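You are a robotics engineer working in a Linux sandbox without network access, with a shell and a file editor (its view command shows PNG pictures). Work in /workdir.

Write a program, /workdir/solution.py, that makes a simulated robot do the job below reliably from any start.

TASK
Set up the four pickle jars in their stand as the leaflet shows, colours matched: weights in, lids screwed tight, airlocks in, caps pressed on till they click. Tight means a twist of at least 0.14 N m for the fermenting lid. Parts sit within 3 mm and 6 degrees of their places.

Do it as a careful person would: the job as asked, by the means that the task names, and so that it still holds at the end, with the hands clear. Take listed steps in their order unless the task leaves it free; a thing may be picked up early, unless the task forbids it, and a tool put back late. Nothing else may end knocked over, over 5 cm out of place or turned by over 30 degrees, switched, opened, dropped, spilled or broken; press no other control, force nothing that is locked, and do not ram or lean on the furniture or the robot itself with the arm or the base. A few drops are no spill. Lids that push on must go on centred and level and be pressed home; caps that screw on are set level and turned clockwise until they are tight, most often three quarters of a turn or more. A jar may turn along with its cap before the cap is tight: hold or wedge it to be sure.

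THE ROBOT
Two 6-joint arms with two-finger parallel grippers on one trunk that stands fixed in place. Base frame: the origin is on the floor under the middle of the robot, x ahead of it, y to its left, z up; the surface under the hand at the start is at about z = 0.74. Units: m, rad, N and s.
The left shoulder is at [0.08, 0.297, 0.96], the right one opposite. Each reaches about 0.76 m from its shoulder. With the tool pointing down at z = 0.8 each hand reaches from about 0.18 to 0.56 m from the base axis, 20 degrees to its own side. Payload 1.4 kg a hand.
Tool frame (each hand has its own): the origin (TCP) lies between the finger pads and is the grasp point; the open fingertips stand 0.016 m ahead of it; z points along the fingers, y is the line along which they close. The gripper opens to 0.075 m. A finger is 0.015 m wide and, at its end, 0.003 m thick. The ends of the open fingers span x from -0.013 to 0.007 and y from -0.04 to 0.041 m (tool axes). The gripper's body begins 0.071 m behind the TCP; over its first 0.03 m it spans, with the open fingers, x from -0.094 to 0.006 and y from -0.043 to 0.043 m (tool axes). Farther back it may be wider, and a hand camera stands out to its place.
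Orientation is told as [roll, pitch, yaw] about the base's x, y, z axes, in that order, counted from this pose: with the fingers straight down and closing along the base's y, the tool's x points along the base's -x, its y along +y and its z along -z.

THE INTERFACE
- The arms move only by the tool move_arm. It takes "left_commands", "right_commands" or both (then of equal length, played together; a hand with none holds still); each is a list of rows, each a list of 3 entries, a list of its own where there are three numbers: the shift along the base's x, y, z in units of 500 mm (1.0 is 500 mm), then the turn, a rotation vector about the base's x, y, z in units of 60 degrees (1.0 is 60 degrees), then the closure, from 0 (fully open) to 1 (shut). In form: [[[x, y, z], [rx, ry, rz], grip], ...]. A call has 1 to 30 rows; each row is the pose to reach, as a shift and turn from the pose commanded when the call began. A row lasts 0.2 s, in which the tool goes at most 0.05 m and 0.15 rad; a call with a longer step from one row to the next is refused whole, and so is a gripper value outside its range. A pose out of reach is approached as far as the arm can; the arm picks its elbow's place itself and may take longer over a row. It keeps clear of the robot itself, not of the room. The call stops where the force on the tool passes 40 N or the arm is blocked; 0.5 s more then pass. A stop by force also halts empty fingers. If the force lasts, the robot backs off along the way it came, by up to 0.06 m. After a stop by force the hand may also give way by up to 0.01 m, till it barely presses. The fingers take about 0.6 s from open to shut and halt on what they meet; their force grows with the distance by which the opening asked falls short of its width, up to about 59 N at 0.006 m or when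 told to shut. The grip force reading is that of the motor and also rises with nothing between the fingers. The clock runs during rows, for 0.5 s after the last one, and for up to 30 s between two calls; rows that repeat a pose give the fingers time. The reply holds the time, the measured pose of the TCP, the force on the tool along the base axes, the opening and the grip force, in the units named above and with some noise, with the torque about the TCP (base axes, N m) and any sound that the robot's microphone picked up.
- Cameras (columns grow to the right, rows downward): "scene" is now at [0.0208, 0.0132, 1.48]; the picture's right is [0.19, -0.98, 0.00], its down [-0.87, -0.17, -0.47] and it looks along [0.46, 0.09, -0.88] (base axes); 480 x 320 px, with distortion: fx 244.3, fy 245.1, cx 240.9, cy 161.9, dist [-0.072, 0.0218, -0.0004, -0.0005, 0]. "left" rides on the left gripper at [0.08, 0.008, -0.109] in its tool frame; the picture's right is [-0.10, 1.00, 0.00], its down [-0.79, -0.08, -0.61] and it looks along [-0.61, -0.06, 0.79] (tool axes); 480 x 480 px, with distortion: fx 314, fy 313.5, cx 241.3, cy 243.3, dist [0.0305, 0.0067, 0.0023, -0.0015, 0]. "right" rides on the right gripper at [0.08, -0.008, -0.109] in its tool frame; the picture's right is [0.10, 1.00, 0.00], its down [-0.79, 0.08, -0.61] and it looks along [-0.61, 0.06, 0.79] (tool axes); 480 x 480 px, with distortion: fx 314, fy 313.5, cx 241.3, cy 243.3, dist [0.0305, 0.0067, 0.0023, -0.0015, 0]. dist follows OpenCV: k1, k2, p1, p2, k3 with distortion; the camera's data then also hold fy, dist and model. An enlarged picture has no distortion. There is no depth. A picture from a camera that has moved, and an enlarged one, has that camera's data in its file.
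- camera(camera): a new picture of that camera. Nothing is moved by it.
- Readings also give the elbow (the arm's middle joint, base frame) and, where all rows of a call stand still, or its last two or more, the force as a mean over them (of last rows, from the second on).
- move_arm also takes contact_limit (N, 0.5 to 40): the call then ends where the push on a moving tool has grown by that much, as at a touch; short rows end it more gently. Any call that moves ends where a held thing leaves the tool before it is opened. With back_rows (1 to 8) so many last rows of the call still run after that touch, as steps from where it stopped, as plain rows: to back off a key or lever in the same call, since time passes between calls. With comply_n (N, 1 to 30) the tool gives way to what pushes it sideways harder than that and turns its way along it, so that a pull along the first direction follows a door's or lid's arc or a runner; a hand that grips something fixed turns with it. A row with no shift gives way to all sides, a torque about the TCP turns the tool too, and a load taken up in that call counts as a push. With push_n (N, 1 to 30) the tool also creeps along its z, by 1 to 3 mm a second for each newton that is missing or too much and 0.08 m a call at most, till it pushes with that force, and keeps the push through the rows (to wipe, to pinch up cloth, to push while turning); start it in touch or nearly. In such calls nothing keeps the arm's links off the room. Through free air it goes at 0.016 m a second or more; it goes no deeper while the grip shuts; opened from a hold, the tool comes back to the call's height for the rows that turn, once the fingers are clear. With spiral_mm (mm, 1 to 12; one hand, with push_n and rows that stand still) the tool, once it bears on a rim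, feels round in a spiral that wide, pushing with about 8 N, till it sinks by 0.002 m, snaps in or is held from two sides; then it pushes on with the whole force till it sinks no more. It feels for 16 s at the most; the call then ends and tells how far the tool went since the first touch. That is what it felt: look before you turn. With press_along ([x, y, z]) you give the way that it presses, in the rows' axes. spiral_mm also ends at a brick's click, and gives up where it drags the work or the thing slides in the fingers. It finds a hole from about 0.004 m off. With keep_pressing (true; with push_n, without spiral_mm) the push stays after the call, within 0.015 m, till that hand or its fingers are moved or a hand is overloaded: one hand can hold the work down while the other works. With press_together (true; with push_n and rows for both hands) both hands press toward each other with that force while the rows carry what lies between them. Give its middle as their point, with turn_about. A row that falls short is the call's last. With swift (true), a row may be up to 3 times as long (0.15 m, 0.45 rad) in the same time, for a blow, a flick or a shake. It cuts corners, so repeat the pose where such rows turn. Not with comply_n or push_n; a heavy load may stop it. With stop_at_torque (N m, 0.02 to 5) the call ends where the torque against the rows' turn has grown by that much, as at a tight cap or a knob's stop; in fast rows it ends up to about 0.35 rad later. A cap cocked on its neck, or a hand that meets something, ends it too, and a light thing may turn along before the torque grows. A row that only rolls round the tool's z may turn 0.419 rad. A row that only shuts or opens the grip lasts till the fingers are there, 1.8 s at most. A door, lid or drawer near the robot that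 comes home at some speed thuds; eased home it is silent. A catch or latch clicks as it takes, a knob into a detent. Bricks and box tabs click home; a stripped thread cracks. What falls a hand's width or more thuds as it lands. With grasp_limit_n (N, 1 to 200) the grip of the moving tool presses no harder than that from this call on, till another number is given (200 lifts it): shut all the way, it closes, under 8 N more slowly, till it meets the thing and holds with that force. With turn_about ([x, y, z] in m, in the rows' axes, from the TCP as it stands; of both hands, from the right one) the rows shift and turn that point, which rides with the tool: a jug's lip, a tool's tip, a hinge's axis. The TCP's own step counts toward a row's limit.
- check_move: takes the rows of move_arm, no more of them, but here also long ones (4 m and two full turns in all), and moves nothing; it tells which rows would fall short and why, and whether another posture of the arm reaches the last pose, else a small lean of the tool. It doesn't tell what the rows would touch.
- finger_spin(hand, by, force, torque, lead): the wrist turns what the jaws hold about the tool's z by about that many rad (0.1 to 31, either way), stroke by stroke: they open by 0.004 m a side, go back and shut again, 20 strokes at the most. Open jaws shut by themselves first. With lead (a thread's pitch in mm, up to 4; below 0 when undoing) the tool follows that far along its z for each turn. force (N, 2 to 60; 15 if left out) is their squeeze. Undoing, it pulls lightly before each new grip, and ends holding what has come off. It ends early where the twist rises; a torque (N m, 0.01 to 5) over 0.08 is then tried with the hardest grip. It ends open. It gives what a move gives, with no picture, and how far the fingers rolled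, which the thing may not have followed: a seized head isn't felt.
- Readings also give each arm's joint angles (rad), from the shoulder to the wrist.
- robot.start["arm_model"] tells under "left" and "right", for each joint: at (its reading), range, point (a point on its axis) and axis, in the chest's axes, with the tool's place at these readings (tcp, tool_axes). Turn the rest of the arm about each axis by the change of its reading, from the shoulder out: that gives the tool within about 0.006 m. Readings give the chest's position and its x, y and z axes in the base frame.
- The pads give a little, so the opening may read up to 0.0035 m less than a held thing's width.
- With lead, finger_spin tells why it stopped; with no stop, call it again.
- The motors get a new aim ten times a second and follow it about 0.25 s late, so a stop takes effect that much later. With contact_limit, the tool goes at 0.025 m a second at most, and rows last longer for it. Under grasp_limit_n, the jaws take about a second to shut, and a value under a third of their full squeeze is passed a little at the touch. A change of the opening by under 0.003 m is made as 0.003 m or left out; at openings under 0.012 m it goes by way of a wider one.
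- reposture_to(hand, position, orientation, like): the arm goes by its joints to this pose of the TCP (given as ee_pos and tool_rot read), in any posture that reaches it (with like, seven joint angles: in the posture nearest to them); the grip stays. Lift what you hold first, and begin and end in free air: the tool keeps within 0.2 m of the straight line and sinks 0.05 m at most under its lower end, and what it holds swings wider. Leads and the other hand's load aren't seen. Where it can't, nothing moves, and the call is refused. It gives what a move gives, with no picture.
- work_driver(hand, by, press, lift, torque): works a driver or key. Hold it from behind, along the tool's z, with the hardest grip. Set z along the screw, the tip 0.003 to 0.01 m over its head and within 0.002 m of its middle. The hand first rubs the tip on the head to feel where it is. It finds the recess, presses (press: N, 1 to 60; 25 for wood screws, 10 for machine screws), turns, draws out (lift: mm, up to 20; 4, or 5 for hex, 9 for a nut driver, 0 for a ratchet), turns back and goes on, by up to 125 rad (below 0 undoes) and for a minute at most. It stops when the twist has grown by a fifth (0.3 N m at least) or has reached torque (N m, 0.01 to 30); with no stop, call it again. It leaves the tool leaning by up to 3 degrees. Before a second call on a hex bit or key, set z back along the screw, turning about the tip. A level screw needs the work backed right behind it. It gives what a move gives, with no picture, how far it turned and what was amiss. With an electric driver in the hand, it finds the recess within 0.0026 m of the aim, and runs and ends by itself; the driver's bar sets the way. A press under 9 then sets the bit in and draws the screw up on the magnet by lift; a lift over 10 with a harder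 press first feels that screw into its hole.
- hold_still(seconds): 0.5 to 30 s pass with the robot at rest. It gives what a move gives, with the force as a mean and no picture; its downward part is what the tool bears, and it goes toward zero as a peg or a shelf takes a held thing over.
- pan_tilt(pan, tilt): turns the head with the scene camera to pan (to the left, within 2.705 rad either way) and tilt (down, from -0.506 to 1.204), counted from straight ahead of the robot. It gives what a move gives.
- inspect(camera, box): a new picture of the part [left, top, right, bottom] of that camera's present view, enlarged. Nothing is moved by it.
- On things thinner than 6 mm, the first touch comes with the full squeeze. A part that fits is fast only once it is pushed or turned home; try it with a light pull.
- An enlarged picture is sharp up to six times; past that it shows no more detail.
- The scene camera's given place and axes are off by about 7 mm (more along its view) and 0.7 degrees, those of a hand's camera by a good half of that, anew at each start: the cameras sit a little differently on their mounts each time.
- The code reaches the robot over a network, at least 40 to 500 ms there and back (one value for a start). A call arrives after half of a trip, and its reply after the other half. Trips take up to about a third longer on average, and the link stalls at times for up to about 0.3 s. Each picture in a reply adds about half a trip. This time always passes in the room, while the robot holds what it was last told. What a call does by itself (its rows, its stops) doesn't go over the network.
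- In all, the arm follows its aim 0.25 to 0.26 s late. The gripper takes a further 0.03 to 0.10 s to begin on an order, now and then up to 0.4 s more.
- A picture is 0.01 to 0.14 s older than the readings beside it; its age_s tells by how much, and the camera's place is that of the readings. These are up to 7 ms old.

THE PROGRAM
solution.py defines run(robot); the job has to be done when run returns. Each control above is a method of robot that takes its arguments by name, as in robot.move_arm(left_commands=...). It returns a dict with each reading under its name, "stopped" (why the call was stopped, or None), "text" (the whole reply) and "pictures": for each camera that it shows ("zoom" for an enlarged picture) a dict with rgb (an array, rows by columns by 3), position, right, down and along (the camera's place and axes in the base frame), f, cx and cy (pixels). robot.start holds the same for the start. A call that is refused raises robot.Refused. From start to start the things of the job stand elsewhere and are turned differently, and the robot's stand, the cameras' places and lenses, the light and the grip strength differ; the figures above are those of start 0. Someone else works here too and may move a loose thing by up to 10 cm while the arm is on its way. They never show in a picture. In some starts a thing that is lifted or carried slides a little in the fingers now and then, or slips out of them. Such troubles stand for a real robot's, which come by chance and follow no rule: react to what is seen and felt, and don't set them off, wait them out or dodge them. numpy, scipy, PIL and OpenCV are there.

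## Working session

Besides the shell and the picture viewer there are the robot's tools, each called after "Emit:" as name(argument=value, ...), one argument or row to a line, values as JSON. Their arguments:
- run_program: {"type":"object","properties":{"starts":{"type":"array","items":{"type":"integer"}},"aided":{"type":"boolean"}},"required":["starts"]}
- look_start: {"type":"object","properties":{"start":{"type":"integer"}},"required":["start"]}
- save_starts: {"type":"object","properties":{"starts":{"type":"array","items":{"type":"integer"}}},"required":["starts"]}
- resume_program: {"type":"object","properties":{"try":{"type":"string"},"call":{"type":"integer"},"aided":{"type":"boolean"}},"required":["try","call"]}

Start 0 reads:
clock: 0.0
left_ee_pos: [0.3001, 0.259, 1.006]
left_tool_rot: [0.009, -0.007, 0.003]
left_ft_force: [0.4, -1.0, -0.3]
left_ft_torque: [-0.02, -0.02, -0.04]
left_width: 0.075
left_gripper_force: 0.1
left_joint angles: [0.148, 0.056, 0.0, 1.663, 1.415, 1.581, 0.152]
left_elbow: [0.0939, 0.2952, 1.2239]
right_ee_pos: [0.2685, -0.0318, 0.9651]
right_tool_rot: [0.0, 0.009, 0.005]
right_ft_force: [-0.1, -0.5, 0.3]
right_ft_torque: [0.01, -0.03, -0.01]
right_width: 0.075
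right_gripper_force: 0.0
right_joint angles: [0.813, 0.379, 0.0, 1.433, 1.337, 1.566, 0.808]
right_elbow: [0.141, -0.214, 1.205]
chest position: [0.0001, -0.0002, 0.9602]
chest axes: [[1.0, 0.0004, 0.0], [-0.0004, 1.0, 0.0], [0.0, 0.0, 1.0]]
head pan, tilt: [0.194, 1.084]
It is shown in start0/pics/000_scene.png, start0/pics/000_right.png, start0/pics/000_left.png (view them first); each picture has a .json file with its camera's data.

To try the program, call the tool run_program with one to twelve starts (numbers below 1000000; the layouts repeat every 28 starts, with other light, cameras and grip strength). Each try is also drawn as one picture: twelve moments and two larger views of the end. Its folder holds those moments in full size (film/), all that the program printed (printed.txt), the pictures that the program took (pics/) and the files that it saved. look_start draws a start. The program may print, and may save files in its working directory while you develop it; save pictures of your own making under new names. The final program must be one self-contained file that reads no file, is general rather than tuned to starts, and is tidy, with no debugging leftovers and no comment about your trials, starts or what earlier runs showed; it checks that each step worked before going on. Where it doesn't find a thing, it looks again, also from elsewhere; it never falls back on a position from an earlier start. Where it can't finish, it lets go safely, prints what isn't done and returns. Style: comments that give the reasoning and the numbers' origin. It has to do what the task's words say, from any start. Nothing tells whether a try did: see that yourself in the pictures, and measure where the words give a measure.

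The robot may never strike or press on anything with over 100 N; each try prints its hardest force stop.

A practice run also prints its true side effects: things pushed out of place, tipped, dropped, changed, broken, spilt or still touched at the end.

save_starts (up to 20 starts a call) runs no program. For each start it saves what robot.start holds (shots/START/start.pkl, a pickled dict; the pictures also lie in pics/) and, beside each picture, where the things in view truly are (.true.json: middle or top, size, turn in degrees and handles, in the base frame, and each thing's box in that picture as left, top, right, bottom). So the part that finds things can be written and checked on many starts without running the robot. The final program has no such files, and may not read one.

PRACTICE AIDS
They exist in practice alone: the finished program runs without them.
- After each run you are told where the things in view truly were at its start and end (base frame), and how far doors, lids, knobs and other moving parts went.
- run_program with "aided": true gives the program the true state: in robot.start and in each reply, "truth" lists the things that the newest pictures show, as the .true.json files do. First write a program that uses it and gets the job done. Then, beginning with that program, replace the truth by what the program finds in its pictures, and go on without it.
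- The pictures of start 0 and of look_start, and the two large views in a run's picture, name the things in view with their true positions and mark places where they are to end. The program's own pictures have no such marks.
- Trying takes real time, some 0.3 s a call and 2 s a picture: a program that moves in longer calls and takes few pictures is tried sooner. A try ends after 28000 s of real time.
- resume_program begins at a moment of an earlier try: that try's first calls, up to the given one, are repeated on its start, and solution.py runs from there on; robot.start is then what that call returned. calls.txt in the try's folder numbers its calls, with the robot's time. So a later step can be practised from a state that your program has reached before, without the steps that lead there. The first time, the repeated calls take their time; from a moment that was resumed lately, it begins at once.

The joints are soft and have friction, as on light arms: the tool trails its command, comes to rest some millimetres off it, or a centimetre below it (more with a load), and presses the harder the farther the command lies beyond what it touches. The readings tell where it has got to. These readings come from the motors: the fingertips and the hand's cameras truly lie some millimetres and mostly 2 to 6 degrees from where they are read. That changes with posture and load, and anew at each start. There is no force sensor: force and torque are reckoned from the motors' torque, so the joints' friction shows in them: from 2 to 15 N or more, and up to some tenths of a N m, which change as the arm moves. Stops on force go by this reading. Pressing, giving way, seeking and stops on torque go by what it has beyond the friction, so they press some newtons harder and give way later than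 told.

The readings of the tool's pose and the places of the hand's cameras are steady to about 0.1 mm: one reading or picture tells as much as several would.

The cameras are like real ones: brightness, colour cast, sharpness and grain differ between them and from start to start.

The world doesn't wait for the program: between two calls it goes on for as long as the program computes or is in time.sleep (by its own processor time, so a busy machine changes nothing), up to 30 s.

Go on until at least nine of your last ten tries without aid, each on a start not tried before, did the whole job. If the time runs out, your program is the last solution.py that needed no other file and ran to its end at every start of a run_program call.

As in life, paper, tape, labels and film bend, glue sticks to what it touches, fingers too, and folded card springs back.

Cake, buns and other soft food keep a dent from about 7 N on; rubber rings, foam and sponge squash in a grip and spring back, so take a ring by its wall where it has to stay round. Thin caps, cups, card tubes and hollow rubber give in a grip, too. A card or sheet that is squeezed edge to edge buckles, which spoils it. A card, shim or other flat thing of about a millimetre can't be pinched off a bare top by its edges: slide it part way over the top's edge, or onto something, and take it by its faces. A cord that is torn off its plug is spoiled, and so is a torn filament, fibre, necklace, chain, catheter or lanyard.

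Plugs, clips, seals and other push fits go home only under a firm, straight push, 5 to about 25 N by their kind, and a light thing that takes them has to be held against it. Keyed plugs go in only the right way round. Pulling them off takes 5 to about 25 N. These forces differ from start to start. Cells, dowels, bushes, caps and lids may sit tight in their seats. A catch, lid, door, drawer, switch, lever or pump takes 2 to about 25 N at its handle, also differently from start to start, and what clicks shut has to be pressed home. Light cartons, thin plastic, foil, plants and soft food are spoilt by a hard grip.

```bash
cd /workdir; ls -laR . | head -60; cat start0/pics/*.json; nproc; free -g; python3 -V
```

```text
.:
total 16
drwxr-xr-x  4 agent agent 4096 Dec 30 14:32 .
drwxr-xr-x 22 root  root  4096 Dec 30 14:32 ..
drwxr-xr-x  2 agent agent 4096 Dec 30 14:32 pics
drwxr-xr-x  3 agent agent 4096 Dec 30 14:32 start0

./pics:
total 8
drwxr-xr-x 2 agent agent 4096 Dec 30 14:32 .
drwxr-xr-x 4 agent agent 4096 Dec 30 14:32 ..

./start0:
total 12
drwxr-xr-x 3 agent agent 4096 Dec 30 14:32 .
drwxr-xr-x 4 agent agent 4096 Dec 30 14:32 ..
drwxr-xr-x 2 agent agent 4096 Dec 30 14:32 pics

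./start0/pics:
total 944
drwxr-xr-x 2 agent agent   4096 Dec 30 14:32 .
drwxr-xr-x 3 agent agent   4096 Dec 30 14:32 ..
-rw-r--r-- 1 agent agent    273 Jan  1  1970 000_left.json
-rw-r--r-- 1 agent agent 326790 Jan  1  1970 000_left.png
-rw-r--r-- 1 agent agent    277 Jan  1  1970 000_right.json
-rw-r--r-- 1 agent agent 348860 Jan  1  1970 000_right.png
-rw-r--r-- 1 agent agent    274 Jan  1  1970 000_scene.json
-rw-r--r-- 1 agent agent 266203 Jan  1  1970 000_scene.png
{"position": [0.2194, 0.2652, 1.1138], "right": [0.0936, 0.9956, 0.0099], "down": [0.7838, -0.0798, 0.6159], "along": [0.614, -0.05, -0.7877], "f": 314.0, "cx": 241.3, "cy": 243.3, "fy": 313.5, "dist": [0.0305, 0.0067, 0.0023, -0.0015, 0], "model": "radial", "age_s": 0.11}{"position": [0.1905, -0.0388, 1.0742], "right": [-0.1031, 0.9947, 0.0007], "down": [0.7922, 0.0817, 0.6048], "along": [0.6015, 0.0629, -0.7964], "f": 314.0, "cx": 241.3, "cy": 243.3, "fy": 313.5, "dist": [0.0305, 0.0067, 0.0023, -0.0015, 0], "model": "radial", "age_s": 0.096}{"position": [0.0208, 0.0132, 1.48], "right": [0.1932, -0.9812, 0.0], "down": [-0.867, -0.1707, -0.4681], "along": [0.4593, 0.0904, -0.8837], "f": 244.3, "cx": 240.9, "cy": 161.9, "fy": 245.1, "dist": [-0.072, 0.0218, -0.0004, -0.0005, 0], "model": "radial", "age_s": 0.093}2
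               total        used        free      shared  buff/cache   available
Mem:               3           0           3           0           0           3
Swap:              0           0           0
Python 3.13.15
```

View /workdir/start0/pics/000_scene.png

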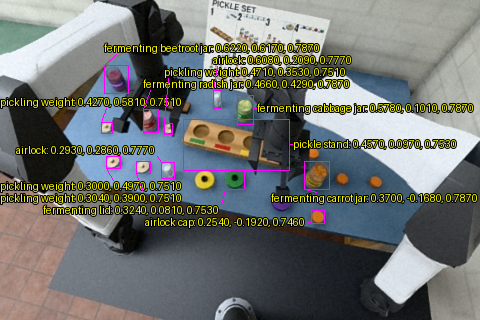

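View /workdir/start0/pics/000_right.png

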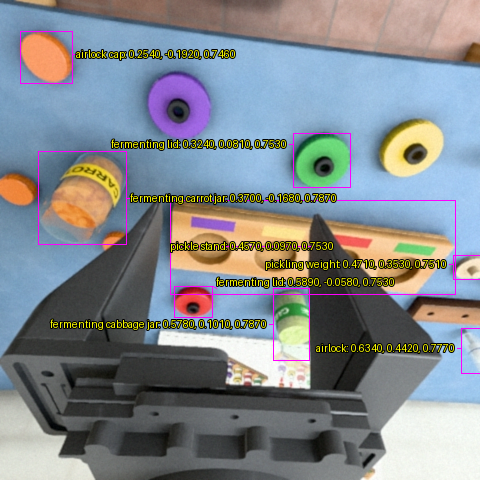

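View /workdir/start0/pics/000_left.png

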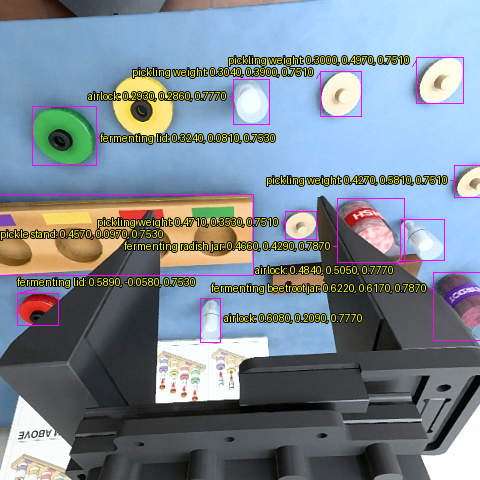

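Emit:
save_starts(
  starts=[0,1,2,3,4,5,6,7,8,9,10,11,12,13],
)

```text
shots/0: start.pkl, pics/000_scene.true.json, pics/000_right.true.json, pics/000_left.true.json
shots/1: start.pkl, pics/000_scene.true.json, pics/000_right.true.json, pics/000_left.true.json
shots/2: start.pkl, pics/000_scene.true.json, pics/000_right.true.json, pics/000_left.true.json
shots/3: start.pkl, pics/000_scene.true.json, pics/000_right.true.json, pics/000_left.true.json
shots/4: start.pkl, pics/000_scene.true.json, pics/000_right.true.json, pics/000_left.true.json
shots/5: start.pkl, pics/000_scene.true.json, pics/000_right.true.json, pics/000_left.true.json
shots/6: start.pkl, pics/000_scene.true.json, pics/000_right.true.json, pics/000_left.true.json
shots/7: start.pkl, pics/000_scene.true.json, pics/000_right.true.json, pics/000_left.true.json
shots/8: start.pkl, pics/000_scene.true.json, pics/000_right.true.json, pics/000_left.true.json
shots/9: start.pkl, pics/000_scene.true.json, pics/000_right.true.json, pics/000_left.true.json
shots/10: start.pkl, pics/000_scene.true.json, pics/000_right.true.json, pics/000_left.true.json
shots/11: start.pkl, pics/000_scene.true.json, pics/000_right.true.json, pics/000_left.true.json
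shots/12: start.pkl, pics/000_scene.true.json, pics/000_right.true.json, pics/000_left.true.json
shots/13: start.pkl, pics/000_scene.true.json, pics/000_right.true.json, pics/000_left.true.json
```

Emit:
look_start(
  start=1,
)

```text
clock: 0.0
left_ee_pos: [0.2848, 0.1764, 1.0258]
left_tool_rot: [0.002, -0.005, -0.002]
left_ft_force: [0.1, -0.7, 0.3]
left_ft_torque: [0.04, -0.03, -0.01]
left_width: 0.0749
left_gripper_force: 0.2
left_joint angles: [0.435, 0.099, 0.0, 1.538, 1.499, 1.576, 0.433]
left_elbow: [0.102, 0.281, 1.223]
right_ee_pos: [0.2808, -0.4349, 0.9616]
right_tool_rot: [-0.011, 0.002, -0.004]
right_ft_force: [0.2, 0.2, 0.4]
right_ft_torque: [-0.02, 0.0, 0.02]
right_width: 0.0749
right_gripper_force: 0.1
right_joint angles: [-0.466, 0.094, 0.0, 1.799, 1.244, 1.581, -0.463]
right_elbow: [0.1, -0.3198, 1.2228]
chest position: [-0.0001, 0.0001, 0.96]
chest axes: [[1.0, 0.0, 0.0], [0.0, 1.0, 0.0], [0.0, 0.0, 1.0]]
head pan, tilt: [-0.138, 1.037]
pictures: runs/002_start1/pics/000_scene.png, runs/002_start1/pics/000_right.png, runs/002_start1/pics/000_left.png
```

Emit:
save_starts(
  starts=[14,15,16,17,18,19,20,21,22,23,24,25,26,27],
)

```text
shots/14: start.pkl, pics/000_scene.true.json, pics/000_right.true.json, pics/000_left.true.json
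shots/15: start.pkl, pics/000_scene.true.json, pics/000_right.true.json, pics/000_left.true.json
shots/16: start.pkl, pics/000_scene.true.json, pics/000_right.true.json, pics/000_left.true.json
shots/17: start.pkl, pics/000_scene.true.json, pics/000_right.true.json, pics/000_left.true.json
shots/18: start.pkl, pics/000_scene.true.json, pics/000_right.true.json, pics/000_left.true.json
shots/19: start.pkl, pics/000_scene.true.json, pics/000_right.true.json, pics/000_left.true.json
shots/20: start.pkl, pics/000_scene.true.json, pics/000_right.true.json, pics/000_left.true.json
shots/21: start.pkl, pics/000_scene.true.json, pics/000_right.true.json, pics/000_left.true.json
shots/22: start.pkl, pics/000_scene.true.json, pics/000_right.true.json, pics/000_left.true.json
shots/23: start.pkl, pics/000_scene.true.json, pics/000_right.true.json, pics/000_left.true.json
shots/24: start.pkl, pics/000_scene.true.json, pics/000_right.true.json, pics/000_left.true.json
shots/25: start.pkl, pics/000_scene.true.json, pics/000_right.true.json, pics/000_left.true.json
shots/26: start.pkl, pics/000_scene.true.json, pics/000_right.true.json, pics/000_left.true.json
shots/27: start.pkl, pics/000_scene.true.json, pics/000_right.true.json, pics/000_left.true.json
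```

```bash
cd /workdir; ls -R shots/0; cat shots/0/pics/000_scene.true.json; echo; python3 -c "
import pickle
d=pickle.load(open('shots/0/start.pkl','rb'))
for k,v in d.items():
    if k=='pictures':
        for c,p in v.items(): print(c,{a:(b if a!='rgb' else b.shape) for a,b in p.items()})
    else: print(k,v)
"; pip list 2>/dev/null
```

```text
shots/0:
pics
start.pkl

shots/0/pics:
000_left.json
000_left.png
000_left.true.json
000_right.json
000_right.png
000_right.true.json
000_scene.json
000_scene.png
000_scene.true.json
{"time_s": 0.0, "things": [{"name": "pickle stand", "centre": [0.457, 0.097, 0.753], "size": [0.37, 0.101, 0.027], "yaw": -93.0, "tilt": 0, "foot_top_z": [0.74, 0.767], "box": [183, 119, 289, 170]}, {"name": "fermenting cabbage jar", "centre": [0.578, 0.101, 0.787], "size": [0.056, 0.056, 0.095], "yaw": 97.0, "tilt": 0, "foot_top_z": [0.74, 0.835], "box": [237, 95, 253, 124]}, {"name": "pickling weight", "centre": [0.427, 0.581, 0.751], "size": [0.043, 0.043, 0.023], "yaw": -12.0, "tilt": 0, "foot_top_z": [0.74, 0.763], "box": [101, 122, 112, 133]}, {"name": "airlock", "centre": [0.634, 0.442, 0.777], "size": [0.03, 0.03, 0.074], "yaw": -34.0, "tilt": 0, "foot_top_z": [0.74, 0.814]}, {"name": "fermenting radish jar", "centre": [0.466, 0.429, 0.787], "size": [0.056, 0.056, 0.095], "yaw": 147.0, "tilt": 0, "foot_top_z": [0.74, 0.835], "box": [143, 109, 158, 132]}, {"name": "pickling weight", "centre": [0.3, 0.497, 0.751], "size": [0.043, 0.043, 0.023], "yaw": -15.0, "tilt": 0, "foot_top_z": [0.74, 0.763], "box": [106, 156, 120, 168]}, {"name": "airlock", "centre": [0.293, 0.286, 0.777], "size": [0.03, 0.03, 0.074], "yaw": 55.0, "tilt": 0, "foot_top_z": [0.74, 0.814], "box": [161, 162, 174, 178]}, {"name": "fermenting carrot jar", "centre": [0.37,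 -0.168, 0.787], "size": [0.056, 0.056, 0.095], "yaw": -26.0, "tilt": 0, "foot_top_z": [0.74, 0.835], "box": [304, 161, 329, 189]}, {"name": "pickling weight", "centre": [0.471, 0.353, 0.751], "size": [0.043, 0.043, 0.023], "yaw": 93.0, "tilt": 0, "foot_top_z": [0.74, 0.763], "box": [164, 123, 172, 134]}, {"name": "airlock", "centre": [0.608, 0.209, 0.777], "size": [0.03, 0.03, 0.074], "yaw": -47.0, "tilt": 0, "foot_top_z": [0.74, 0.814], "box": [213, 90, 221, 108]}, {"name": "fermenting beetroot jar", "centre": [0.622, 0.617, 0.787], "size": [0.056, 0.056, 0.095], "yaw": 7.0, "tilt": 0, "foot_top_z": [0.74, 0.835], "box": [104, 65, 128, 93]}, {"name": "pickling weight", "centre": [0.304, 0.39, 0.751], "size": [0.043, 0.043, 0.023], "yaw": 87.0, "tilt": 0, "foot_top_z": [0.74, 0.763], "box": [136, 161, 150, 173]}, {"name": "airlock", "centre": [0.484, 0.505, 0.777], "size": [0.03, 0.03, 0.074], "yaw": 123.0, "tilt": 0, "foot_top_z": [0.74, 0.814]}, {"name": "fermenting lid", "centre": [0.324, 0.081, 0.753], "size": [0.06, 0.06, 0.026], "yaw": -102.0, "tilt": 0, "foot_top_z": [0.74, 0.766], "box": [225, 170, 244, 189]}, {"name": "airlock cap", "centre": [0.254, -0.192, 0.746], "size": [0.036, 0.036, 0.013], "yaw": -57.0, "tilt": 0, "foot_top_z": [0.74, 0.753], "box": [311, 210, 324, 223]}, {"name": "fermenting lid", "centre": [0.589, -0.058, 0.753], "size": [0.06, 0.06, 0.026], "yaw": 152.0, "tilt": 0, "foot_top_z": [0.74, 0.766]}]}
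stopped None
text clock: 0.0
left_ee_pos: [0.3001, 0.259, 1.006]
left_tool_rot: [0.009, -0.007, 0.003]
left_ft_force: [0.4, -1.0, -0.3]
left_ft_torque: [-0.02, -0.02, -0.04]
left_width: 0.075
left_gripper_force: 0.1
left_joint angles: [0.148, 0.056, 0.0, 1.663, 1.415, 1.581, 0.152]
left_elbow: [0.0939, 0.2952, 1.2239]
right_ee_pos: [0.2685, -0.0318, 0.9651]
right_tool_rot: [0.0, 0.009, 0.005]
right_ft_force: [-0.1, -0.5, 0.3]
right_ft_torque: [0.01, -0.03, -0.01]
right_width: 0.075
right_gripper_force: 0.0
right_joint angles: [0.813, 0.379, 0.0, 1.433, 1.337, 1.566, 0.808]
right_elbow: [0.141, -0.214, 1.205]
chest position: [0.0001, -0.0002, 0.9602]
chest axes: [[1.0, 0.0004, 0.0], [-0.0004, 1.0, 0.0], [0.0, 0.0, 1.0]]
head pan, tilt: [0.194, 1.084]
clock 0.0
left_ee_pos [0.3001, 0.259, 1.006]
left_tool_rot [0.009, -0.007, 0.003]
left_ft_force [0.4, -1.0, -0.3]
left_ft_torque [-0.02, -0.02, -0.04]
left_width 0.075
left_gripper_force 0.1
left_joint angles [0.148, 0.056, 0.0, 1.663, 1.415, 1.581, 0.152]
left_elbow [0.0939, 0.2952, 1.2239]
right_ee_pos [0.2685, -0.0318, 0.9651]
right_tool_rot [0.0, 0.009, 0.005]
right_ft_force [-0.1, -0.5, 0.3]
right_ft_torque [0.01, -0.03, -0.01]
right_width 0.075
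right_gripper_force 0.0
right_joint angles [0.813, 0.379, 0.0, 1.433, 1.337, 1.566, 0.808]
right_elbow [0.141, -0.214, 1.205]
chest position [0.0001, -0.0002, 0.9602]
chest axes [[1.0, 0.0004, 0.0], [-0.0004, 1.0, 0.0], [0.0, 0.0, 1.0]]
head pan, tilt [0.194, 1.084]
scene {'position': array([0.0208, 0.0132, 1.48  ]), 'right': array([ 0.1932, -0.9812,  0.    ]), 'down': array([-0.867 , -0.1707, -0.4681]), 'along': array([ 0.4593,  0.0904, -0.8837]), 'f': 244.3, 'cx': 240.9, 'cy': 161.9, 'fy': 245.1, 'dist': array([-0.072 ,  0.0218, -0.0004, -0.0005,  0.    ]), 'model': 'radial', 'age_s': 0.093, 'rgb': (320, 480, 3)}
right {'position': array([ 0.1905, -0.0388,  1.0742]), 'right': array([-1.031e-01,  9.947e-01,  7.000e-04]), 'down': array([0.7922, 0.0817, 0.6048]), 'along': array([ 0.6015,  0.0629, -0.7964]), 'f': 314.0, 'cx': 241.3, 'cy': 243.3, 'fy': 313.5, 'dist': array([ 0.0305,  0.0067,  0.0023, -0.0015,  0.    ]), 'model': 'radial', 'age_s': 0.096, 'rgb': (480, 480, 3)}
left {'position': array([0.2194, 0.2652, 1.1138]), 'right': array([0.0936, 0.9956, 0.0099]), 'down': array([ 0.7838, -0.0798,  0.6159]), 'along': array([ 0.614 , -0.05  , -0.7877]), 'f': 314.0, 'cx': 241.3, 'cy': 243.3, 'fy': 313.5, 'dist': array([ 0.0305,  0.0067,  0.0023, -0.0015,  0.    ]), 'model': 'radial', 'age_s': 0.11, 'rgb': (480, 480, 3)}
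arm_model {'left': {'at': [0.14853, 0.05568, 0.0, 1.664, 1.41616, 1.58057, 0.15132], 'range': [[-2.58309, 3.01942], [-1.53589, 2.05949], [0.0, 0.0], [0.03491, 3.05433], [-1.53589, 1.53589], [0.03491, 3.10669], [-2.05949, 2.05949]], 'point': [[0.06, 0.3, -0.0409], [0.0798, 0.297, 0.0], [0.0798, 0.297, 0.0], [0.0943, 0.2948, 0.2636], [0.3427, 0.2577, 0.2866], [0.3822, 0.2518, 0.2128], [0.3434, 0.2579, 0.1773]], 'axis': [[0.0, 0.0, -1.0], [0.1481, 0.989, 0.0], [0.0, 0.0, 0.0], [0.1481, 0.989, 0.0], [0.1481, 0.989, 0.0], [0.989, -0.148, 0.0057], [-0.0071, -0.0088, 0.9999]], 'slides': [False, False, False, False, False, False, False], 'tcp': [0.3003, 0.259, 0.046], 'tool_axes': [[-1.0, -0.0027, -0.0071], [-0.0028, 1.0, 0.0088], [0.0071, 0.0088, -0.9999]]}, 'right': {'at': [0.81315, 0.37909, 0.0, 1.43239, 1.33622, 1.56556, 0.80826], 'range': [[-2.58309, 3.01942], [-1.53589, 2.05949], [0.0, 0.0], [0.03491, 3.05433], [-1.53589, 1.53589], [0.03491, 3.10669], [-2.05949, 2.05949]], 'point': [[0.06, -0.3, -0.0409], [0.0737, -0.2855, 0.0], [0.0737, -0.2855, 0.0], [0.1409, -0.2145, 0.2452], [0.3142, -0.0312, 0.2451], [0.3411, -0.0029, 0.1708], [0.3136, -0.0316, 0.1358]], 'axis': [[0.0, 0.0, 1.0], [-0.7265, 0.6872, 0.0], [0.0, 0.0, 0.0], [-0.7265, 0.6872, 0.0], [-0.7265, 0.6872, 0.0], [-0.6872, -0.7265, 0.0062], [-0.0081, -0.0009, -1.0]], 'slides': [False, False, False, False, False, False, False], 'tcp': [0.2686, -0.0319, 0.0051], 'tool_axes': [[-1.0, -0.005, 0.0081], [-0.005, 1.0, -0.0009], [-0.0081, -0.0009, -1.0]]}}
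```

```bash
cd /workdir; mkdir -p tmp; python3 -c "
import numpy, scipy, cv2, PIL; print(numpy.__version__, scipy.__version__, cv2.__version__, PIL.__version__)
import importlib
for m in ['torch','sklearn','matplotlib','numba','mujoco','skimage','jax']:
    try: importlib.import_module(m); print(m,'yes')
    except Exception as e: print(m,'no')
"; which gcc g++ clang cc; python3 -c "
from PIL import Image
import numpy as np
for k in range(0,28,6):
    ims=[Image.open(f'shots/{s}/pics/000_scene.png').resize((720,480),Image.LANCZOS) for s in range(k,min(k+6,28))]
    W=Image.new('RGB',(1440,1440))
    for i,m in enumerate(ims): W.paste(m,((i%2)*720,(i//2)*480))
    W.save(f'tmp/m{k}.png')
"
```

```text
2.3.5 1.16.1 4.12.0 12.3.0
torch no
sklearn no
matplotlib no
numba no
mujoco yes
skimage no
jax nowhich: no gcc in (/usr/local/sbin:/usr/local/bin:/usr/sbin:/usr/bin:/sbin:/bin)
which: no g++ in (/usr/local/sbin:/usr/local/bin:/usr/sbin:/usr/bin:/sbin:/bin)
which: no clang in (/usr/local/sbin:/usr/local/bin:/usr/sbin:/usr/bin:/sbin:/bin)
which: no cc in (/usr/local/sbin:/usr/local/bin:/usr/sbin:/usr/bin:/sbin:/bin)
```

View /workdir/tmp/m0.png

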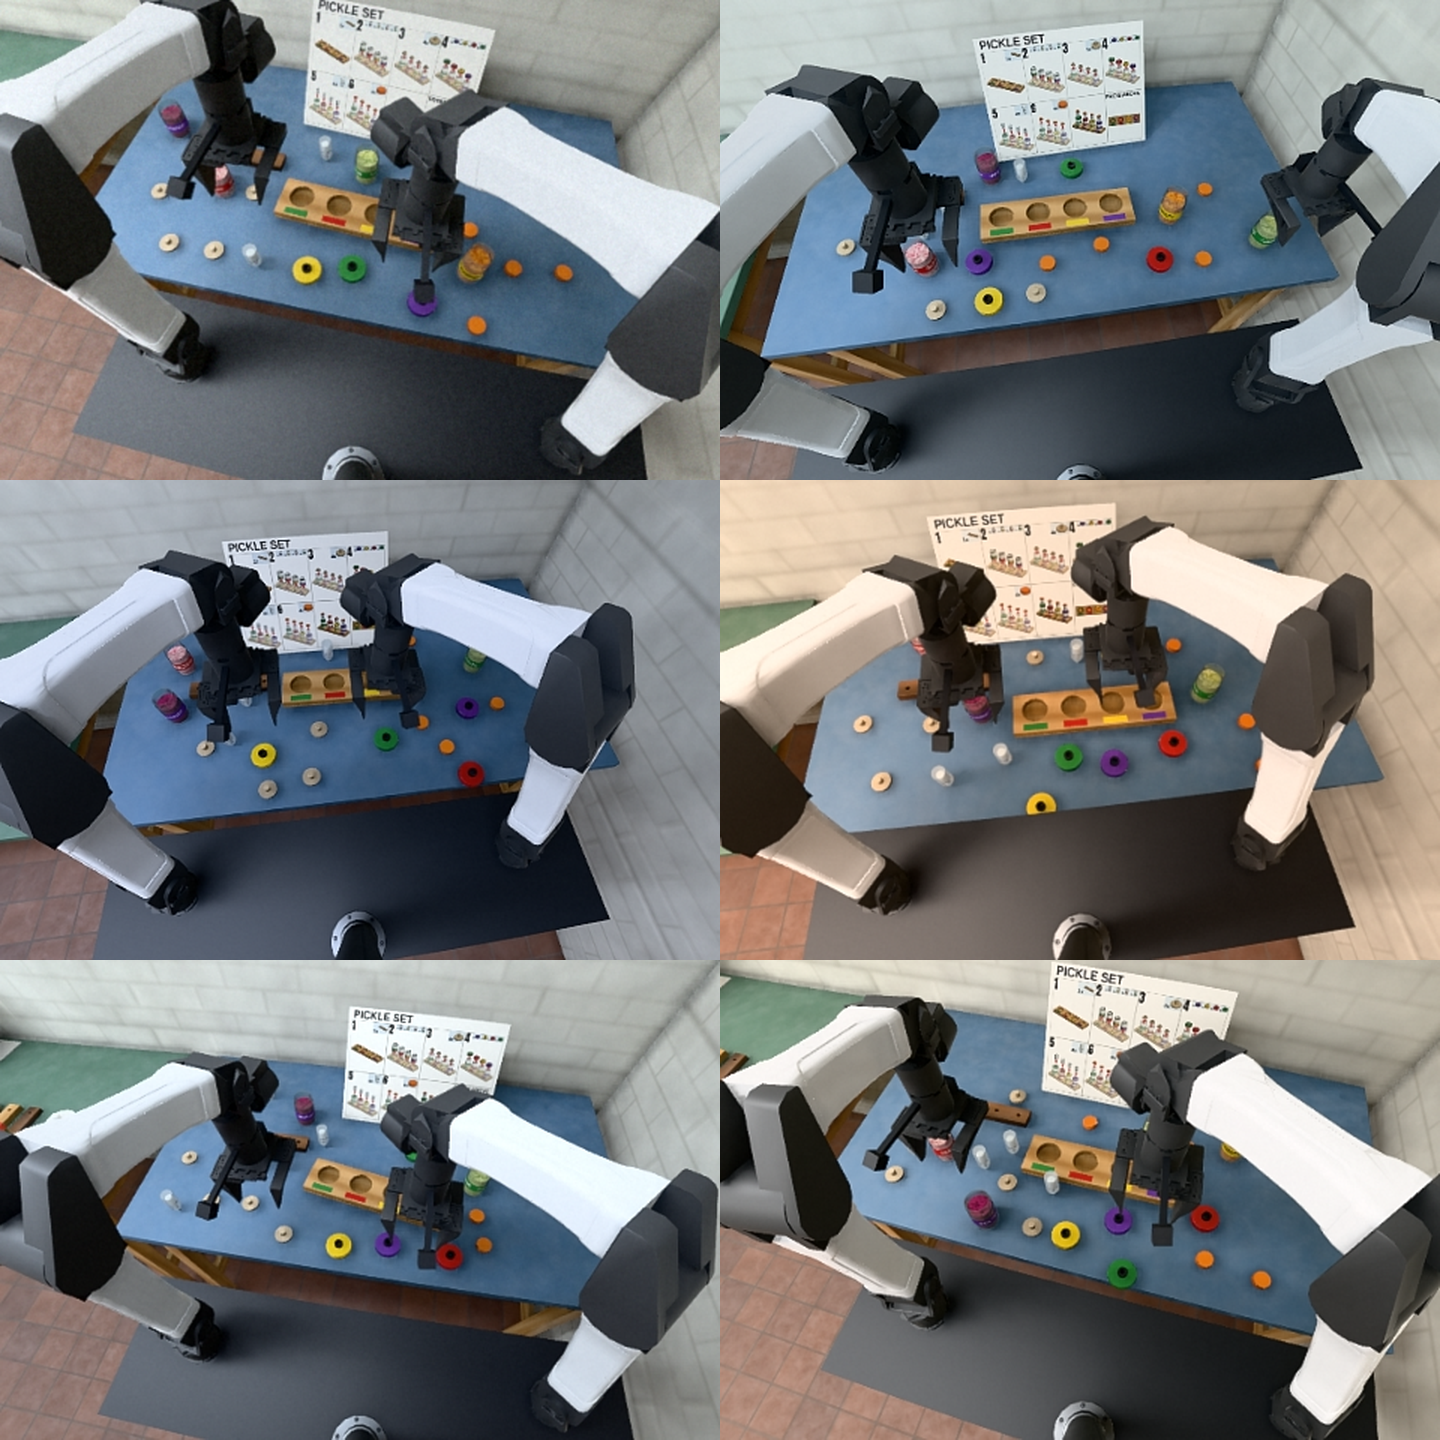

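```bash
cd /workdir; python3 - <<'E'
import json,glob,collections
import numpy as np
S=collections.defaultdict(list)
for s in range(28):
    seen={}
    for c in ['scene','left','right']:
        for t in json.load(open(f'shots/{s}/pics/000_{c}.true.json'))['things']:
            seen[(t['name'],tuple(t['centre']))]=t
    print(s,len(seen), [(t['centre'],t['yaw']) for t in seen.values() if 'stand' in t['name']], [(t['name'],t['centre'],t['yaw']) for t in seen.values() if not any(w in t['name'] for w in ['stand','ferm','weight']) and t['name'] not in ('airlock','airlock cap')])
    for t in seen.values(): S[t['name']].append(t)
for n,l in S.items():
    c=np.array([t['centre'] for t in l]); 
    print(n,len(l),c.min(0),c.max(0),set(tuple(t['size']) for t in l), set(k for t in l for k in t), set(t['tilt'] for t in l))
E
cat > solution.py <<'E'
import numpy as np, json
def run(robot):
    s=robot.start
    print(json.dumps(s['truth']))
    print([m for m in dir(robot) if not m.startswith('_')])
    # arms out to the sides
    L=np.array(s['left_ee_pos']);R=np.array(s['right_ee_pos'])
    tl=np.array([0.15,0.62,1.05]);tr=np.array([0.15,-0.62,1.05])
    n=20
    r=robot.move_arm(left_commands=[[list((tl-L)*(i+1)/n/0.5),[0,0,0.8*(i+1)/n],0] for i in range(n)],right_commands=[[list((tr-R)*(i+1)/n/0.5),[0,0,-0.8*(i+1)/n],0] for i in range(n)])
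    print(r['text']); print(r.keys(), r['pictures'].keys())
    r=robot.pan_tilt(pan=0.1,tilt=0.85)
    print(r['text']); print(r['pictures'].keys())
    r=robot.camera(camera='scene')
    print(r['text'])
    p=r['pictures']['scene']
    def proj(X):
        d=np.array(X)-p['position']; z=d@p['along']
        return p['cx']+p['f']*(d@p['right'])/z, p['cy']+p['f']*(d@p['down'])/z
    for X,w in [((0.76,0.1,0.9),80),((0.76,0.2,0.97),35),((0.76,0.0,0.97),35),((0.76,0.2,0.83),35),((0.76,0.0,0.83),35),((0.45,0.1,0.76),70),((0.45,0.45,0.76),70),((0.4,-0.2,0.76),70)]:
        u,v=proj(X)
        r=robot.inspect(camera='scene',box=[int(u-w),int(v-w),int(u+w),int(v+w)])
        print(r['text']); print({k:(v if k!='rgb' else v.shape) for k,v in r['pictures']['zoom'].items()})
E
```

```text
0 16 [([0.457, 0.097, 0.753], -93.0)] []
1 16 [([0.527, -0.023, 0.753], -90.0)] []
2 16 [([0.532, -0.05, 0.753], -92.0)] []
3 16 [([0.413, -0.077, 0.753], -91.0)] []
4 16 [([0.488, 0.044, 0.753], -100.0)] []
5 16 [([0.469, 0.09, 0.753], -90.0)] []
6 16 [([0.482, -0.135, 0.753], -96.0)] []
7 16 [([0.422, 0.032, 0.753], -93.0)] []
8 16 [([0.519, 0.04, 0.753], -90.0)] []
9 16 [([0.542, -0.094, 0.753], 89.0)] []
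10 16 [([0.462, 0.042, 0.753], -92.0)] []
11 16 [([0.516, -0.031, 0.753], -88.0)] []
12 16 [([0.502, 0.067, 0.753], -88.0)] []
13 16 [([0.474, -0.081, 0.753], -91.0)] []
14 16 [([0.519, -0.06, 0.753], -90.0)] []
15 16 [([0.47, 0.005, 0.753], -88.0)] []
16 16 [([0.47, -0.01, 0.753], -90.0)] []
17 16 [([0.547, -0.019, 0.753], -107.0)] []
18 16 [([0.395, -0.045, 0.753], -86.0)] []
19 16 [([0.46, -0.015, 0.753], -91.0)] []
20 16 [([0.569, -0.01, 0.753], -90.0)] []
21 16 [([0.478, -0.015, 0.753], -89.0)] []
22 16 [([0.461, 0.036, 0.753], -88.0)] []
23 16 [([0.52, -0.01, 0.753], -90.0)] []
24 16 [([0.42, -0.06, 0.753], -90.0)] []
25 16 [([0.466, -0.111, 0.753], -91.0)] []
26 16 [([0.459, 0.113, 0.753], -90.0)] []
27 16 [([0.519, -0.126, 0.753], -90.0)] []
pickle stand 28 [ 0.395 -0.135  0.753] [0.569 0.113 0.753] {(0.37, 0.101, 0.027)} {'size', 'foot_top_z', 'box', 'centre', 'name', 'yaw', 'tilt'} {0}
fermenting cabbage jar 27 [ 0.253 -0.6    0.787] [0.693 0.101 0.787] {(0.056, 0.056, 0.095)} {'size', 'foot_top_z', 'box', 'centre', 'name', 'yaw', 'tilt'} {0}
pickling weight 110 [ 0.194 -0.031  0.751] [0.761 0.585 0.751] {(0.043, 0.043, 0.023)} {'size', 'foot_top_z', 'box', 'centre', 'name', 'yaw', 'tilt'} {0}
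airlock 103 [ 0.265 -0.222  0.755] [0.799 0.585 0.777] {(0.03, 0.03, 0.074)} {'size', 'foot_top_z', 'box', 'centre', 'name', 'yaw', 'tilt'} {0, 90}
fermenting radish jar 28 [ 0.256 -0.031  0.787] [0.736 0.523 0.787] {(0.056, 0.056, 0.095)} {'size', 'foot_top_z', 'box', 'centre', 'name', 'yaw', 'tilt'} {0}
fermenting carrot jar 26 [ 0.235 -0.541  0.787] [0.677 0.003 0.787] {(0.056, 0.056, 0.095)} {'size', 'foot_top_z', 'box', 'centre', 'name', 'yaw', 'tilt'} {0}
fermenting beetroot jar 28 [ 0.259 -0.024  0.787] [0.721 0.617 0.787] {(0.056, 0.056, 0.095)} {'size', 'foot_top_z', 'box', 'centre', 'name', 'yaw', 'tilt'} {0}
fermenting lid 58 [ 0.208 -0.527  0.753] [0.688 0.185 0.753] {(0.06, 0.06, 0.026)} {'size', 'foot_top_z', 'box', 'centre', 'name', 'yaw', 'tilt'} {0}
airlock cap 40 [ 0.254 -0.552  0.746] [0.676 0.157 0.746] {(0.036, 0.036, 0.013)} {'size', 'foot_top_z', 'box', 'centre', 'name', 'yaw', 'tilt'} {0}
```

Emit:
run_program(
  starts=[0],
  aided=true,
)

```text
start 0: the program ran to its end; ended at 6 s after 11 calls; force stops 0; side effects: none; picture: runs/004_start0/film.png
truly, at the start (base frame, m): pickle stand middle [0.457, 0.097, 0.753], turned -93.0 degrees; fermenting cabbage jar middle [0.578, 0.101, 0.787], turned 97.0 degrees; pickling weight middle [0.427, 0.581, 0.751], turned -12.0 degrees; airlock middle [0.634, 0.442, 0.777], turned -34.0 degrees; fermenting radish jar middle [0.466, 0.429, 0.787], turned 147.0 degrees; pickling weight middle [0.3, 0.497, 0.751], turned -15.0 degrees; airlock middle [0.293, 0.286, 0.777], turned 55.0 degrees; fermenting carrot jar middle [0.37, -0.168, 0.787], turned -26.0 degrees; pickling weight middle [0.471, 0.353, 0.751], turned 93.0 degrees; airlock middle [0.608, 0.209, 0.777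], turned -47.0 degrees; fermenting beetroot jar middle [0.622, 0.617, 0.787], turned 7.0 degrees; pickling weight middle [0.304, 0.39, 0.751], turned 87.0 degrees; airlock middle [0.484, 0.505, 0.777], turned 123.0 degrees; fermenting lid middle [0.324, 0.081, 0.753], turned -102.0 degrees; airlock cap middle [0.254, -0.192, 0.746], turned -57.0 degrees; fermenting lid middle [0.589, -0.058, 0.753], turned 152.0 degrees
truly, at the end (base frame, m): pickle stand middle [0.457, 0.097, 0.753], turned -93.0 degrees; fermenting cabbage jar middle [0.578, 0.101, 0.787], turned 97.0 degrees; pickling weight middle [0.427, 0.581, 0.751], turned -12.0 degrees; airlock middle [0.634, 0.442, 0.777], turned -34.0 degrees; fermenting radish jar middle [0.466, 0.429, 0.787], turned 147.0 degrees; pickling weight middle [0.3, 0.497, 0.751], turned -15.0 degrees; airlock middle [0.293, 0.286, 0.777], turned 55.0 degrees; fermenting carrot jar middle [0.37, -0.168, 0.787], turned -26.0 degrees; pickling weight middle [0.471, 0.353, 0.751], turned 93.0 degrees; airlock middle [0.608, 0.209, 0.777], turned -47.0 degrees; fermenting beetroot jar middle [0.622, 0.617, 0.787], turned 7.0 degrees; pickling weight middle [0.304, 0.39, 0.751], turned 87.0 degrees; airlock middle [0.484, 0.505, 0.777], turned 123.0 degrees; fermenting lid middle [0.324, 0.081, 0.753], turned -102.0 degrees; airlock cap middle [0.254, -0.192, 0.746], turned -57.0 degrees; fermenting lid middle [0.589, -0.058, 0.753], turned 152.0 degrees
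[0.0, 1.0, 0.0], [0.0, 0.0, 1.0]]
head pan, tilt: [0.098, 0.85]
dict_keys([])
taken
1.97 times; it has an f, cx and cy of its own
{'position': array([0.0372, 0.0082, 1.4978]), 'right': array([ 0.0981, -0.9952,  0.    ]), 'down': array([-0.7475, -0.0737, -0.6601]), 'along': array([ 0.6569,  0.0648, -0.7512]), 'f': 480.2, 'cx': 251.8, 'cy': 242.4, 'age_s': 0.108, 'rgb': (320, 480, 3)}
4.50 times; it has an f, cx and cy of its own
{'position': array([0.0372, 0.0082, 1.4978]), 'right': array([ 0.0981, -0.9952,  0.    ]), 'down': array([-0.7475, -0.0737, -0.6601]), 'along': array([ 0.6569,  0.0648, -0.7512]), 'f': 1099.0, 'cx': 394.7, 'cy': 422.7, 'age_s': 0.105, 'rgb': (320, 480, 3)}
4.51 times; it has an f, cx and cy of its own
{'position': array([0.0372, 0.0082, 1.4978]), 'right': array([ 0.0981, -0.9952,  0.    ]), 'down': array([-0.7475, -0.0737, -0.6601]), 'along': array([ 0.6569,  0.0648, -0.7512]), 'f': 1101.7, 'cx': 138.6, 'cy': 404.8, 'age_s': 0.115, 'rgb': (320, 480, 3)}
4.55 times; it has an f, cx and cy of its own
{'position': array([0.0372, 0.0082, 1.4978]), 'right': array([ 0.0981, -0.9952,  0.    ]), 'down': array([-0.7475, -0.0737, -0.6601]), 'along': array([ 0.6569,  0.0648, -0.7512]), 'f': 1111.1, 'cx': 377.0, 'cy': 292.1, 'age_s': 0.102, 'rgb': (320, 480, 3)}
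4.55 times; it has an f, cx and cy of its own
{'position': array([0.0372, 0.0082, 1.4978]), 'right': array([ 0.0981, -0.9952,  0.    ]), 'down': array([-0.7475, -0.0737, -0.6601]), 'along': array([ 0.6569,  0.0648, -0.7512]), 'f': 1112.5, 'cx': 152.1, 'cy': 273.7, 'age_s': 0.099, 'rgb': (320, 480, 3)}
2.24 times; it has an f, cx and cy of its own
{'position': array([0.0372, 0.0082, 1.4978]), 'right': array([ 0.0981, -0.9952,  0.    ]), 'down': array([-0.7475, -0.0737, -0.6601]), 'along': array([ 0.6569,  0.0648, -0.7512]), 'f': 547.5, 'cx': 276.5, 'cy': 44.8, 'age_s': 0.109, 'rgb': (320, 480, 3)}
2.19 times; it has an f, cx and cy of its own
{'position': array([0.0372, 0.0082, 1.4978]), 'right': array([ 0.0981, -0.9952,  0.    ]), 'down': array([-0.7475, -0.0737, -0.6601]), 'along': array([ 0.6569,  0.0648, -0.7512]), 'f': 535.9, 'cx': 501.6, 'cy': 65.3, 'age_s': 0.096, 'rgb': (320, 480, 3)}
2.19 times; it has an f, cx and cy of its own
{'position': array([0.0372, 0.0082, 1.4978]), 'right': array([ 0.0981, -0.9952,  0.    ]), 'down': array([-0.7475, -0.0737, -0.6601]), 'along': array([ 0.6569,  0.0648, -0.7512]), 'f': 535.3, 'cx': 65.8, 'cy': -4.6, 'age_s': 0.126, 'rgb': (320, 480, 3)}
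```

```bash
cd /workdir; ls -R runs/004_start0 | head -80; head -c 6000 runs/004_start0/printed.txt; cat runs/004_start0/calls.txt | cut -c1-200
```

```text
runs/004_start0:
calls.txt
film
film.png
pics
printed.txt
solution.py

runs/004_start0/film:
00_0s.png
01_0s.png
02_0s.png
03_5s.png
04_5s.png
05_5s.png
06_5s.png
07_5s.png
08_5s.png
09_6s.png
10_6s.png
11_6s.png

runs/004_start0/pics:
000_left.json
000_left.png
000_right.json
000_right.png
000_scene.json
000_scene.png
003_scene.json
003_scene.png
004_zoom.json
004_zoom.png
005_zoom.json
005_zoom.png
006_zoom.json
006_zoom.png
007_zoom.json
007_zoom.png
008_zoom.json
008_zoom.png
009_zoom.json
009_zoom.png
010_zoom.json
010_zoom.png
011_zoom.json
011_zoom.png
[{"name": "pickle stand", "centre": [0.457, 0.097, 0.753], "size": [0.37, 0.101, 0.027], "yaw": -93.0, "tilt": 0, "foot_top_z": [0.74, 0.767]}, {"name": "fermenting cabbage jar", "centre": [0.578, 0.101, 0.787], "size": [0.056, 0.056, 0.095], "yaw": 97.0, "tilt": 0, "foot_top_z": [0.74, 0.835]}, {"name": "pickling weight", "centre": [0.427, 0.581, 0.751], "size": [0.043, 0.043, 0.023], "yaw": -12.0, "tilt": 0, "foot_top_z": [0.74, 0.763]}, {"name": "airlock", "centre": [0.634, 0.442, 0.777], "size": [0.03, 0.03, 0.074], "yaw": -34.0, "tilt": 0, "foot_top_z": [0.74, 0.814]}, {"name": "fermenting radish jar", "centre": [0.466, 0.429, 0.787], "size": [0.056, 0.056, 0.095], "yaw": 147.0, "tilt": 0, "foot_top_z": [0.74, 0.835]}, {"name": "pickling weight", "centre": [0.3, 0.497, 0.751], "size": [0.043, 0.043, 0.023], "yaw": -15.0, "tilt": 0, "foot_top_z": [0.74, 0.763]}, {"name": "airlock", "centre": [0.293, 0.286, 0.777], "size": [0.03, 0.03, 0.074], "yaw": 55.0, "tilt": 0, "foot_top_z": [0.74, 0.814]}, {"name": "fermenting carrot jar", "centre": [0.37, -0.168, 0.787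], "size": [0.056, 0.056, 0.095], "yaw": -26.0, "tilt": 0, "foot_top_z": [0.74, 0.835]}, {"name": "pickling weight", "centre": [0.471, 0.353, 0.751], "size": [0.043, 0.043, 0.023], "yaw": 93.0, "tilt": 0, "foot_top_z": [0.74, 0.763]}, {"name": "airlock", "centre": [0.608, 0.209, 0.777], "size": [0.03, 0.03, 0.074], "yaw": -47.0, "tilt": 0, "foot_top_z": [0.74, 0.814]}, {"name": "fermenting beetroot jar", "centre": [0.622, 0.617, 0.787], "size": [0.056, 0.056, 0.095], "yaw": 7.0, "tilt": 0, "foot_top_z": [0.74, 0.835]}, {"name": "pickling weight", "centre": [0.304, 0.39, 0.751], "size": [0.043, 0.043, 0.023], "yaw": 87.0, "tilt": 0, "foot_top_z": [0.74, 0.763]}, {"name": "airlock", "centre": [0.484, 0.505, 0.777], "size": [0.03, 0.03, 0.074], "yaw": 123.0, "tilt": 0, "foot_top_z": [0.74, 0.814]}, {"name": "fermenting lid", "centre": [0.324, 0.081, 0.753], "size": [0.06, 0.06, 0.026], "yaw": -102.0, "tilt": 0, "foot_top_z": [0.74, 0.766]}, {"name": "airlock cap", "centre": [0.254, -0.192, 0.746], "size": [0.036, 0.036, 0.013], "yaw": -57.0, "tilt": 0, "foot_top_z": [0.74, 0.753]}, {"name": "fermenting lid", "centre": [0.589, -0.058, 0.753], "size": [0.06, 0.06, 0.026], "yaw": 152.0, "tilt": 0, "foot_top_z": [0.74, 0.766]}]
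['Refused', 'start']
clock: 3.6
left_ee_pos: [0.1913, 0.5185, 1.0351]
left_tool_rot: [0.012, -0.012, 0.609]
left_ft_force: [-0.5, -1.9, -1.5]
left_ft_torque: [0.06, -0.02, 0.04]
left_width: 0.075
left_gripper_force: 0.0
left_joint angles: [-0.963, 0.096, 0.0, 1.503, 1.527, 1.578, -0.356]
left_elbow: [0.086, 0.3369, 1.2231]
left hand out of reach, approached as far as the arm can: row 15 (row 15: joint 4 at its end (1 is at the shoulder); short by 0.011 m and 0.017 rad)
right_ee_pos: [0.179, -0.4726, 1.0289]
right_tool_rot: [-0.003, 0.012, -0.625]
right_ft_force: [-1.3, 1.7, -1.5]
right_ft_torque: [-0.03, -0.01, -0.01]
right_width: 0.075
right_gripper_force: 0.1
right_joint angles: [-0.904, -0.054, 0.0, 1.686, 1.52, 1.578, -0.279]
right_elbow: [0.064, -0.3041, 1.2242]
left joints allow a turn about the tool's z of: [1.745, -2.618]
right joints allow a turn about the tool's z of: [1.92, -1.222]
chest position: [0.0001, -0.0002, 0.9602]
chest axes: [[1.0, 0.0, 0.0], [0.0, 1.0, 0.0], [0.0, 0.0, 1.0]]
head pan, tilt: [0.194, 1.084]
dict_keys(['stopped', 'text', 'clock', 'left_ee_pos', 'left_tool_rot', 'left_ft_force', 'left_ft_torque', 'left_width', 'left_gripper_force', 'left_joint angles', 'left_elbow', 'left hand out of reach, approached as far as the arm can', 'right_ee_pos', 'right_tool_rot', 'right_ft_force', 'right_ft_torque', 'right_width', 'right_gripper_force', 'right_joint angles', 'right_elbow', "left joints allow a turn about the tool's z of", "right joints allow a turn about the tool's z of", 'chest position', 'chest axes', 'head pan, tilt', 'truth', 'pictures']) dict_keys([])
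clock: 4.8
left_ee_pos: [0.1913, 0.5186, 1.0352]
left_tool_rot: [0.012, -0.012, 0.609]
left_ft_force: [-0.8, -1.6, -1.8]
left_ft_torque: [-0.02, 0.02, 0.04]
left_width: 0.075
left_gripper_force: 0.1
left_joint angles: [-0.963, 0.096, 0.0, 1.501, 1.527, 1.578, -0.356]
left_elbow: [0.086, 0.3369, 1.2231]
right_ee_pos: [0.1793, -0.4727, 1.029]
right_tool_rot: [-0.003, 0.01, -0.625]
right_ft_force: [-0.5, 1.3, -1.2]
right_ft_torque: [-0.04, 0.01, -0.04]
right_width: 0.075
right_gripper_force: 0.1
right_joint angles: [-0.904, -0.054, 0.0, 1.686, 1.518, 1.578, -0.279]
right_elbow: [0.064, -0.3041, 1.2242]
chest position: [0.0001, -0.0002, 0.9602]
chest axes: [[1.0, 0.0, 0.0], [0.0, 1.0, 0.0], [0.0, 0.0, 1.0]]
head pan, tilt: [0.098, 0.85]
dict_keys([])
taken
1.97 times; it has an f, cx and cy of its own
{'position': array([0.0372, 0.0082, 1.4978]), 'right': array([ 0.0981, -0.9952,  0.    ]), 'down': array([-0.7475, -0.0737, -0.6601]), 'along': array([ 0.6569,  0.0648, -0.7512]), 'f': 480.2, 'cx': 251.8, 'cy': 242.4, 'age_s': 0.108, 'rgb': (320, 480, 3)}
4.50 times; it has an f, cx and cy of its own
{'position': array([0.0372, 0.0082, 1.4978]), 'right': array([ 0.0981, -0.9952,  0.    ]), 'down': array([-0.7475, -0.0737, -0.6601]), 'along': array([ 0.6569,  0.0648, -0.7512]), 'f': 1099.0, 'cx': 394.7, 'cy': 422.7, 'age_s': 0.105, 'rgb': (320, 480, 3)}
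4.51 times; it has an f, cx and cy of its own
{'position': array([0.0372, 0.0082, 1.4978]), 'right': array([ 0.0981, -0.9952,  0.    ]), 'down': array([-0.7475, -0.0737, -0.6601]), 'along': array([ 0.6569,  0.0648, -0.7512]), 'f': 1101.7, 'cx': 138.6, 'cy': 404.8, 'age_s': 0.115, 'rgb': (320, 480, 3)}
4.55 times; it has an f, cx and cy of its own
{'position': array([0.0372, 0.0082, 1.4978]), 'right': array([ 0.0981, -0.9952,  0.    ]), 'down': array([-0.7475, -0.0737, -0.6601]), 'along': array([ 0.6569,  0.0648, -0.7512]), 'f': 1111.1, 'cx': 377.0, 'cy': 292.1, 'age_s': 0.102, 'rgb': (320, 480, 3)}
4.55 times; it has an f, cx and cy of its own
{'position': array([0.0372, 0.0082, 1.4978]), '1 3.6 s move_arm
2 4.8 s pan_tilt
3 4.9 s camera
4 5.0 s inspect
5 5.1 s inspect
6 5.2 s inspect
7 5.4 s inspect
8 5.5 s inspect
9 5.6 s inspect
10 5.7 s inspect
11 5.9 s inspect
```

```bash
cd /workdir; cat > mont.py <<'E'
import sys
from PIL import Image, ImageDraw
def mont(files,out,cols=2,scale=1.0):
    ims=[Image.open(f).convert('RGB') for f in files]
    ims=[m.resize((int(m.width*scale),int(m.height*scale)),Image.LANCZOS) for m in ims]
    w=max(m.width for m in ims);h=max(m.height for m in ims)
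    rows=(len(ims)+cols-1)//cols
    W=Image.new('RGB',(w*cols,h*rows))
    for i,(m,f) in enumerate(zip(ims,files)):
        ImageDraw.Draw(m).text((2,2),f.split('/')[-1],fill=(255,0,255))
        W.paste(m,((i%cols)*w,(i//cols)*h))
    W.save(out)
if __name__=='__main__':
    mont(sys.argv[4:],sys.argv[1],int(sys.argv[2]),float(sys.argv[3]))
E
python3 mont.py tmp/a.png 2 1.6 runs/004_start0/pics/00[5-8]_zoom.png; python3 mont.py tmp/b.png 2 1.6 runs/004_start0/pics/003_scene.png runs/004_start0/pics/009_zoom.png runs/004_start0/pics/01[01]_zoom.png
```

```text
(no output)
```

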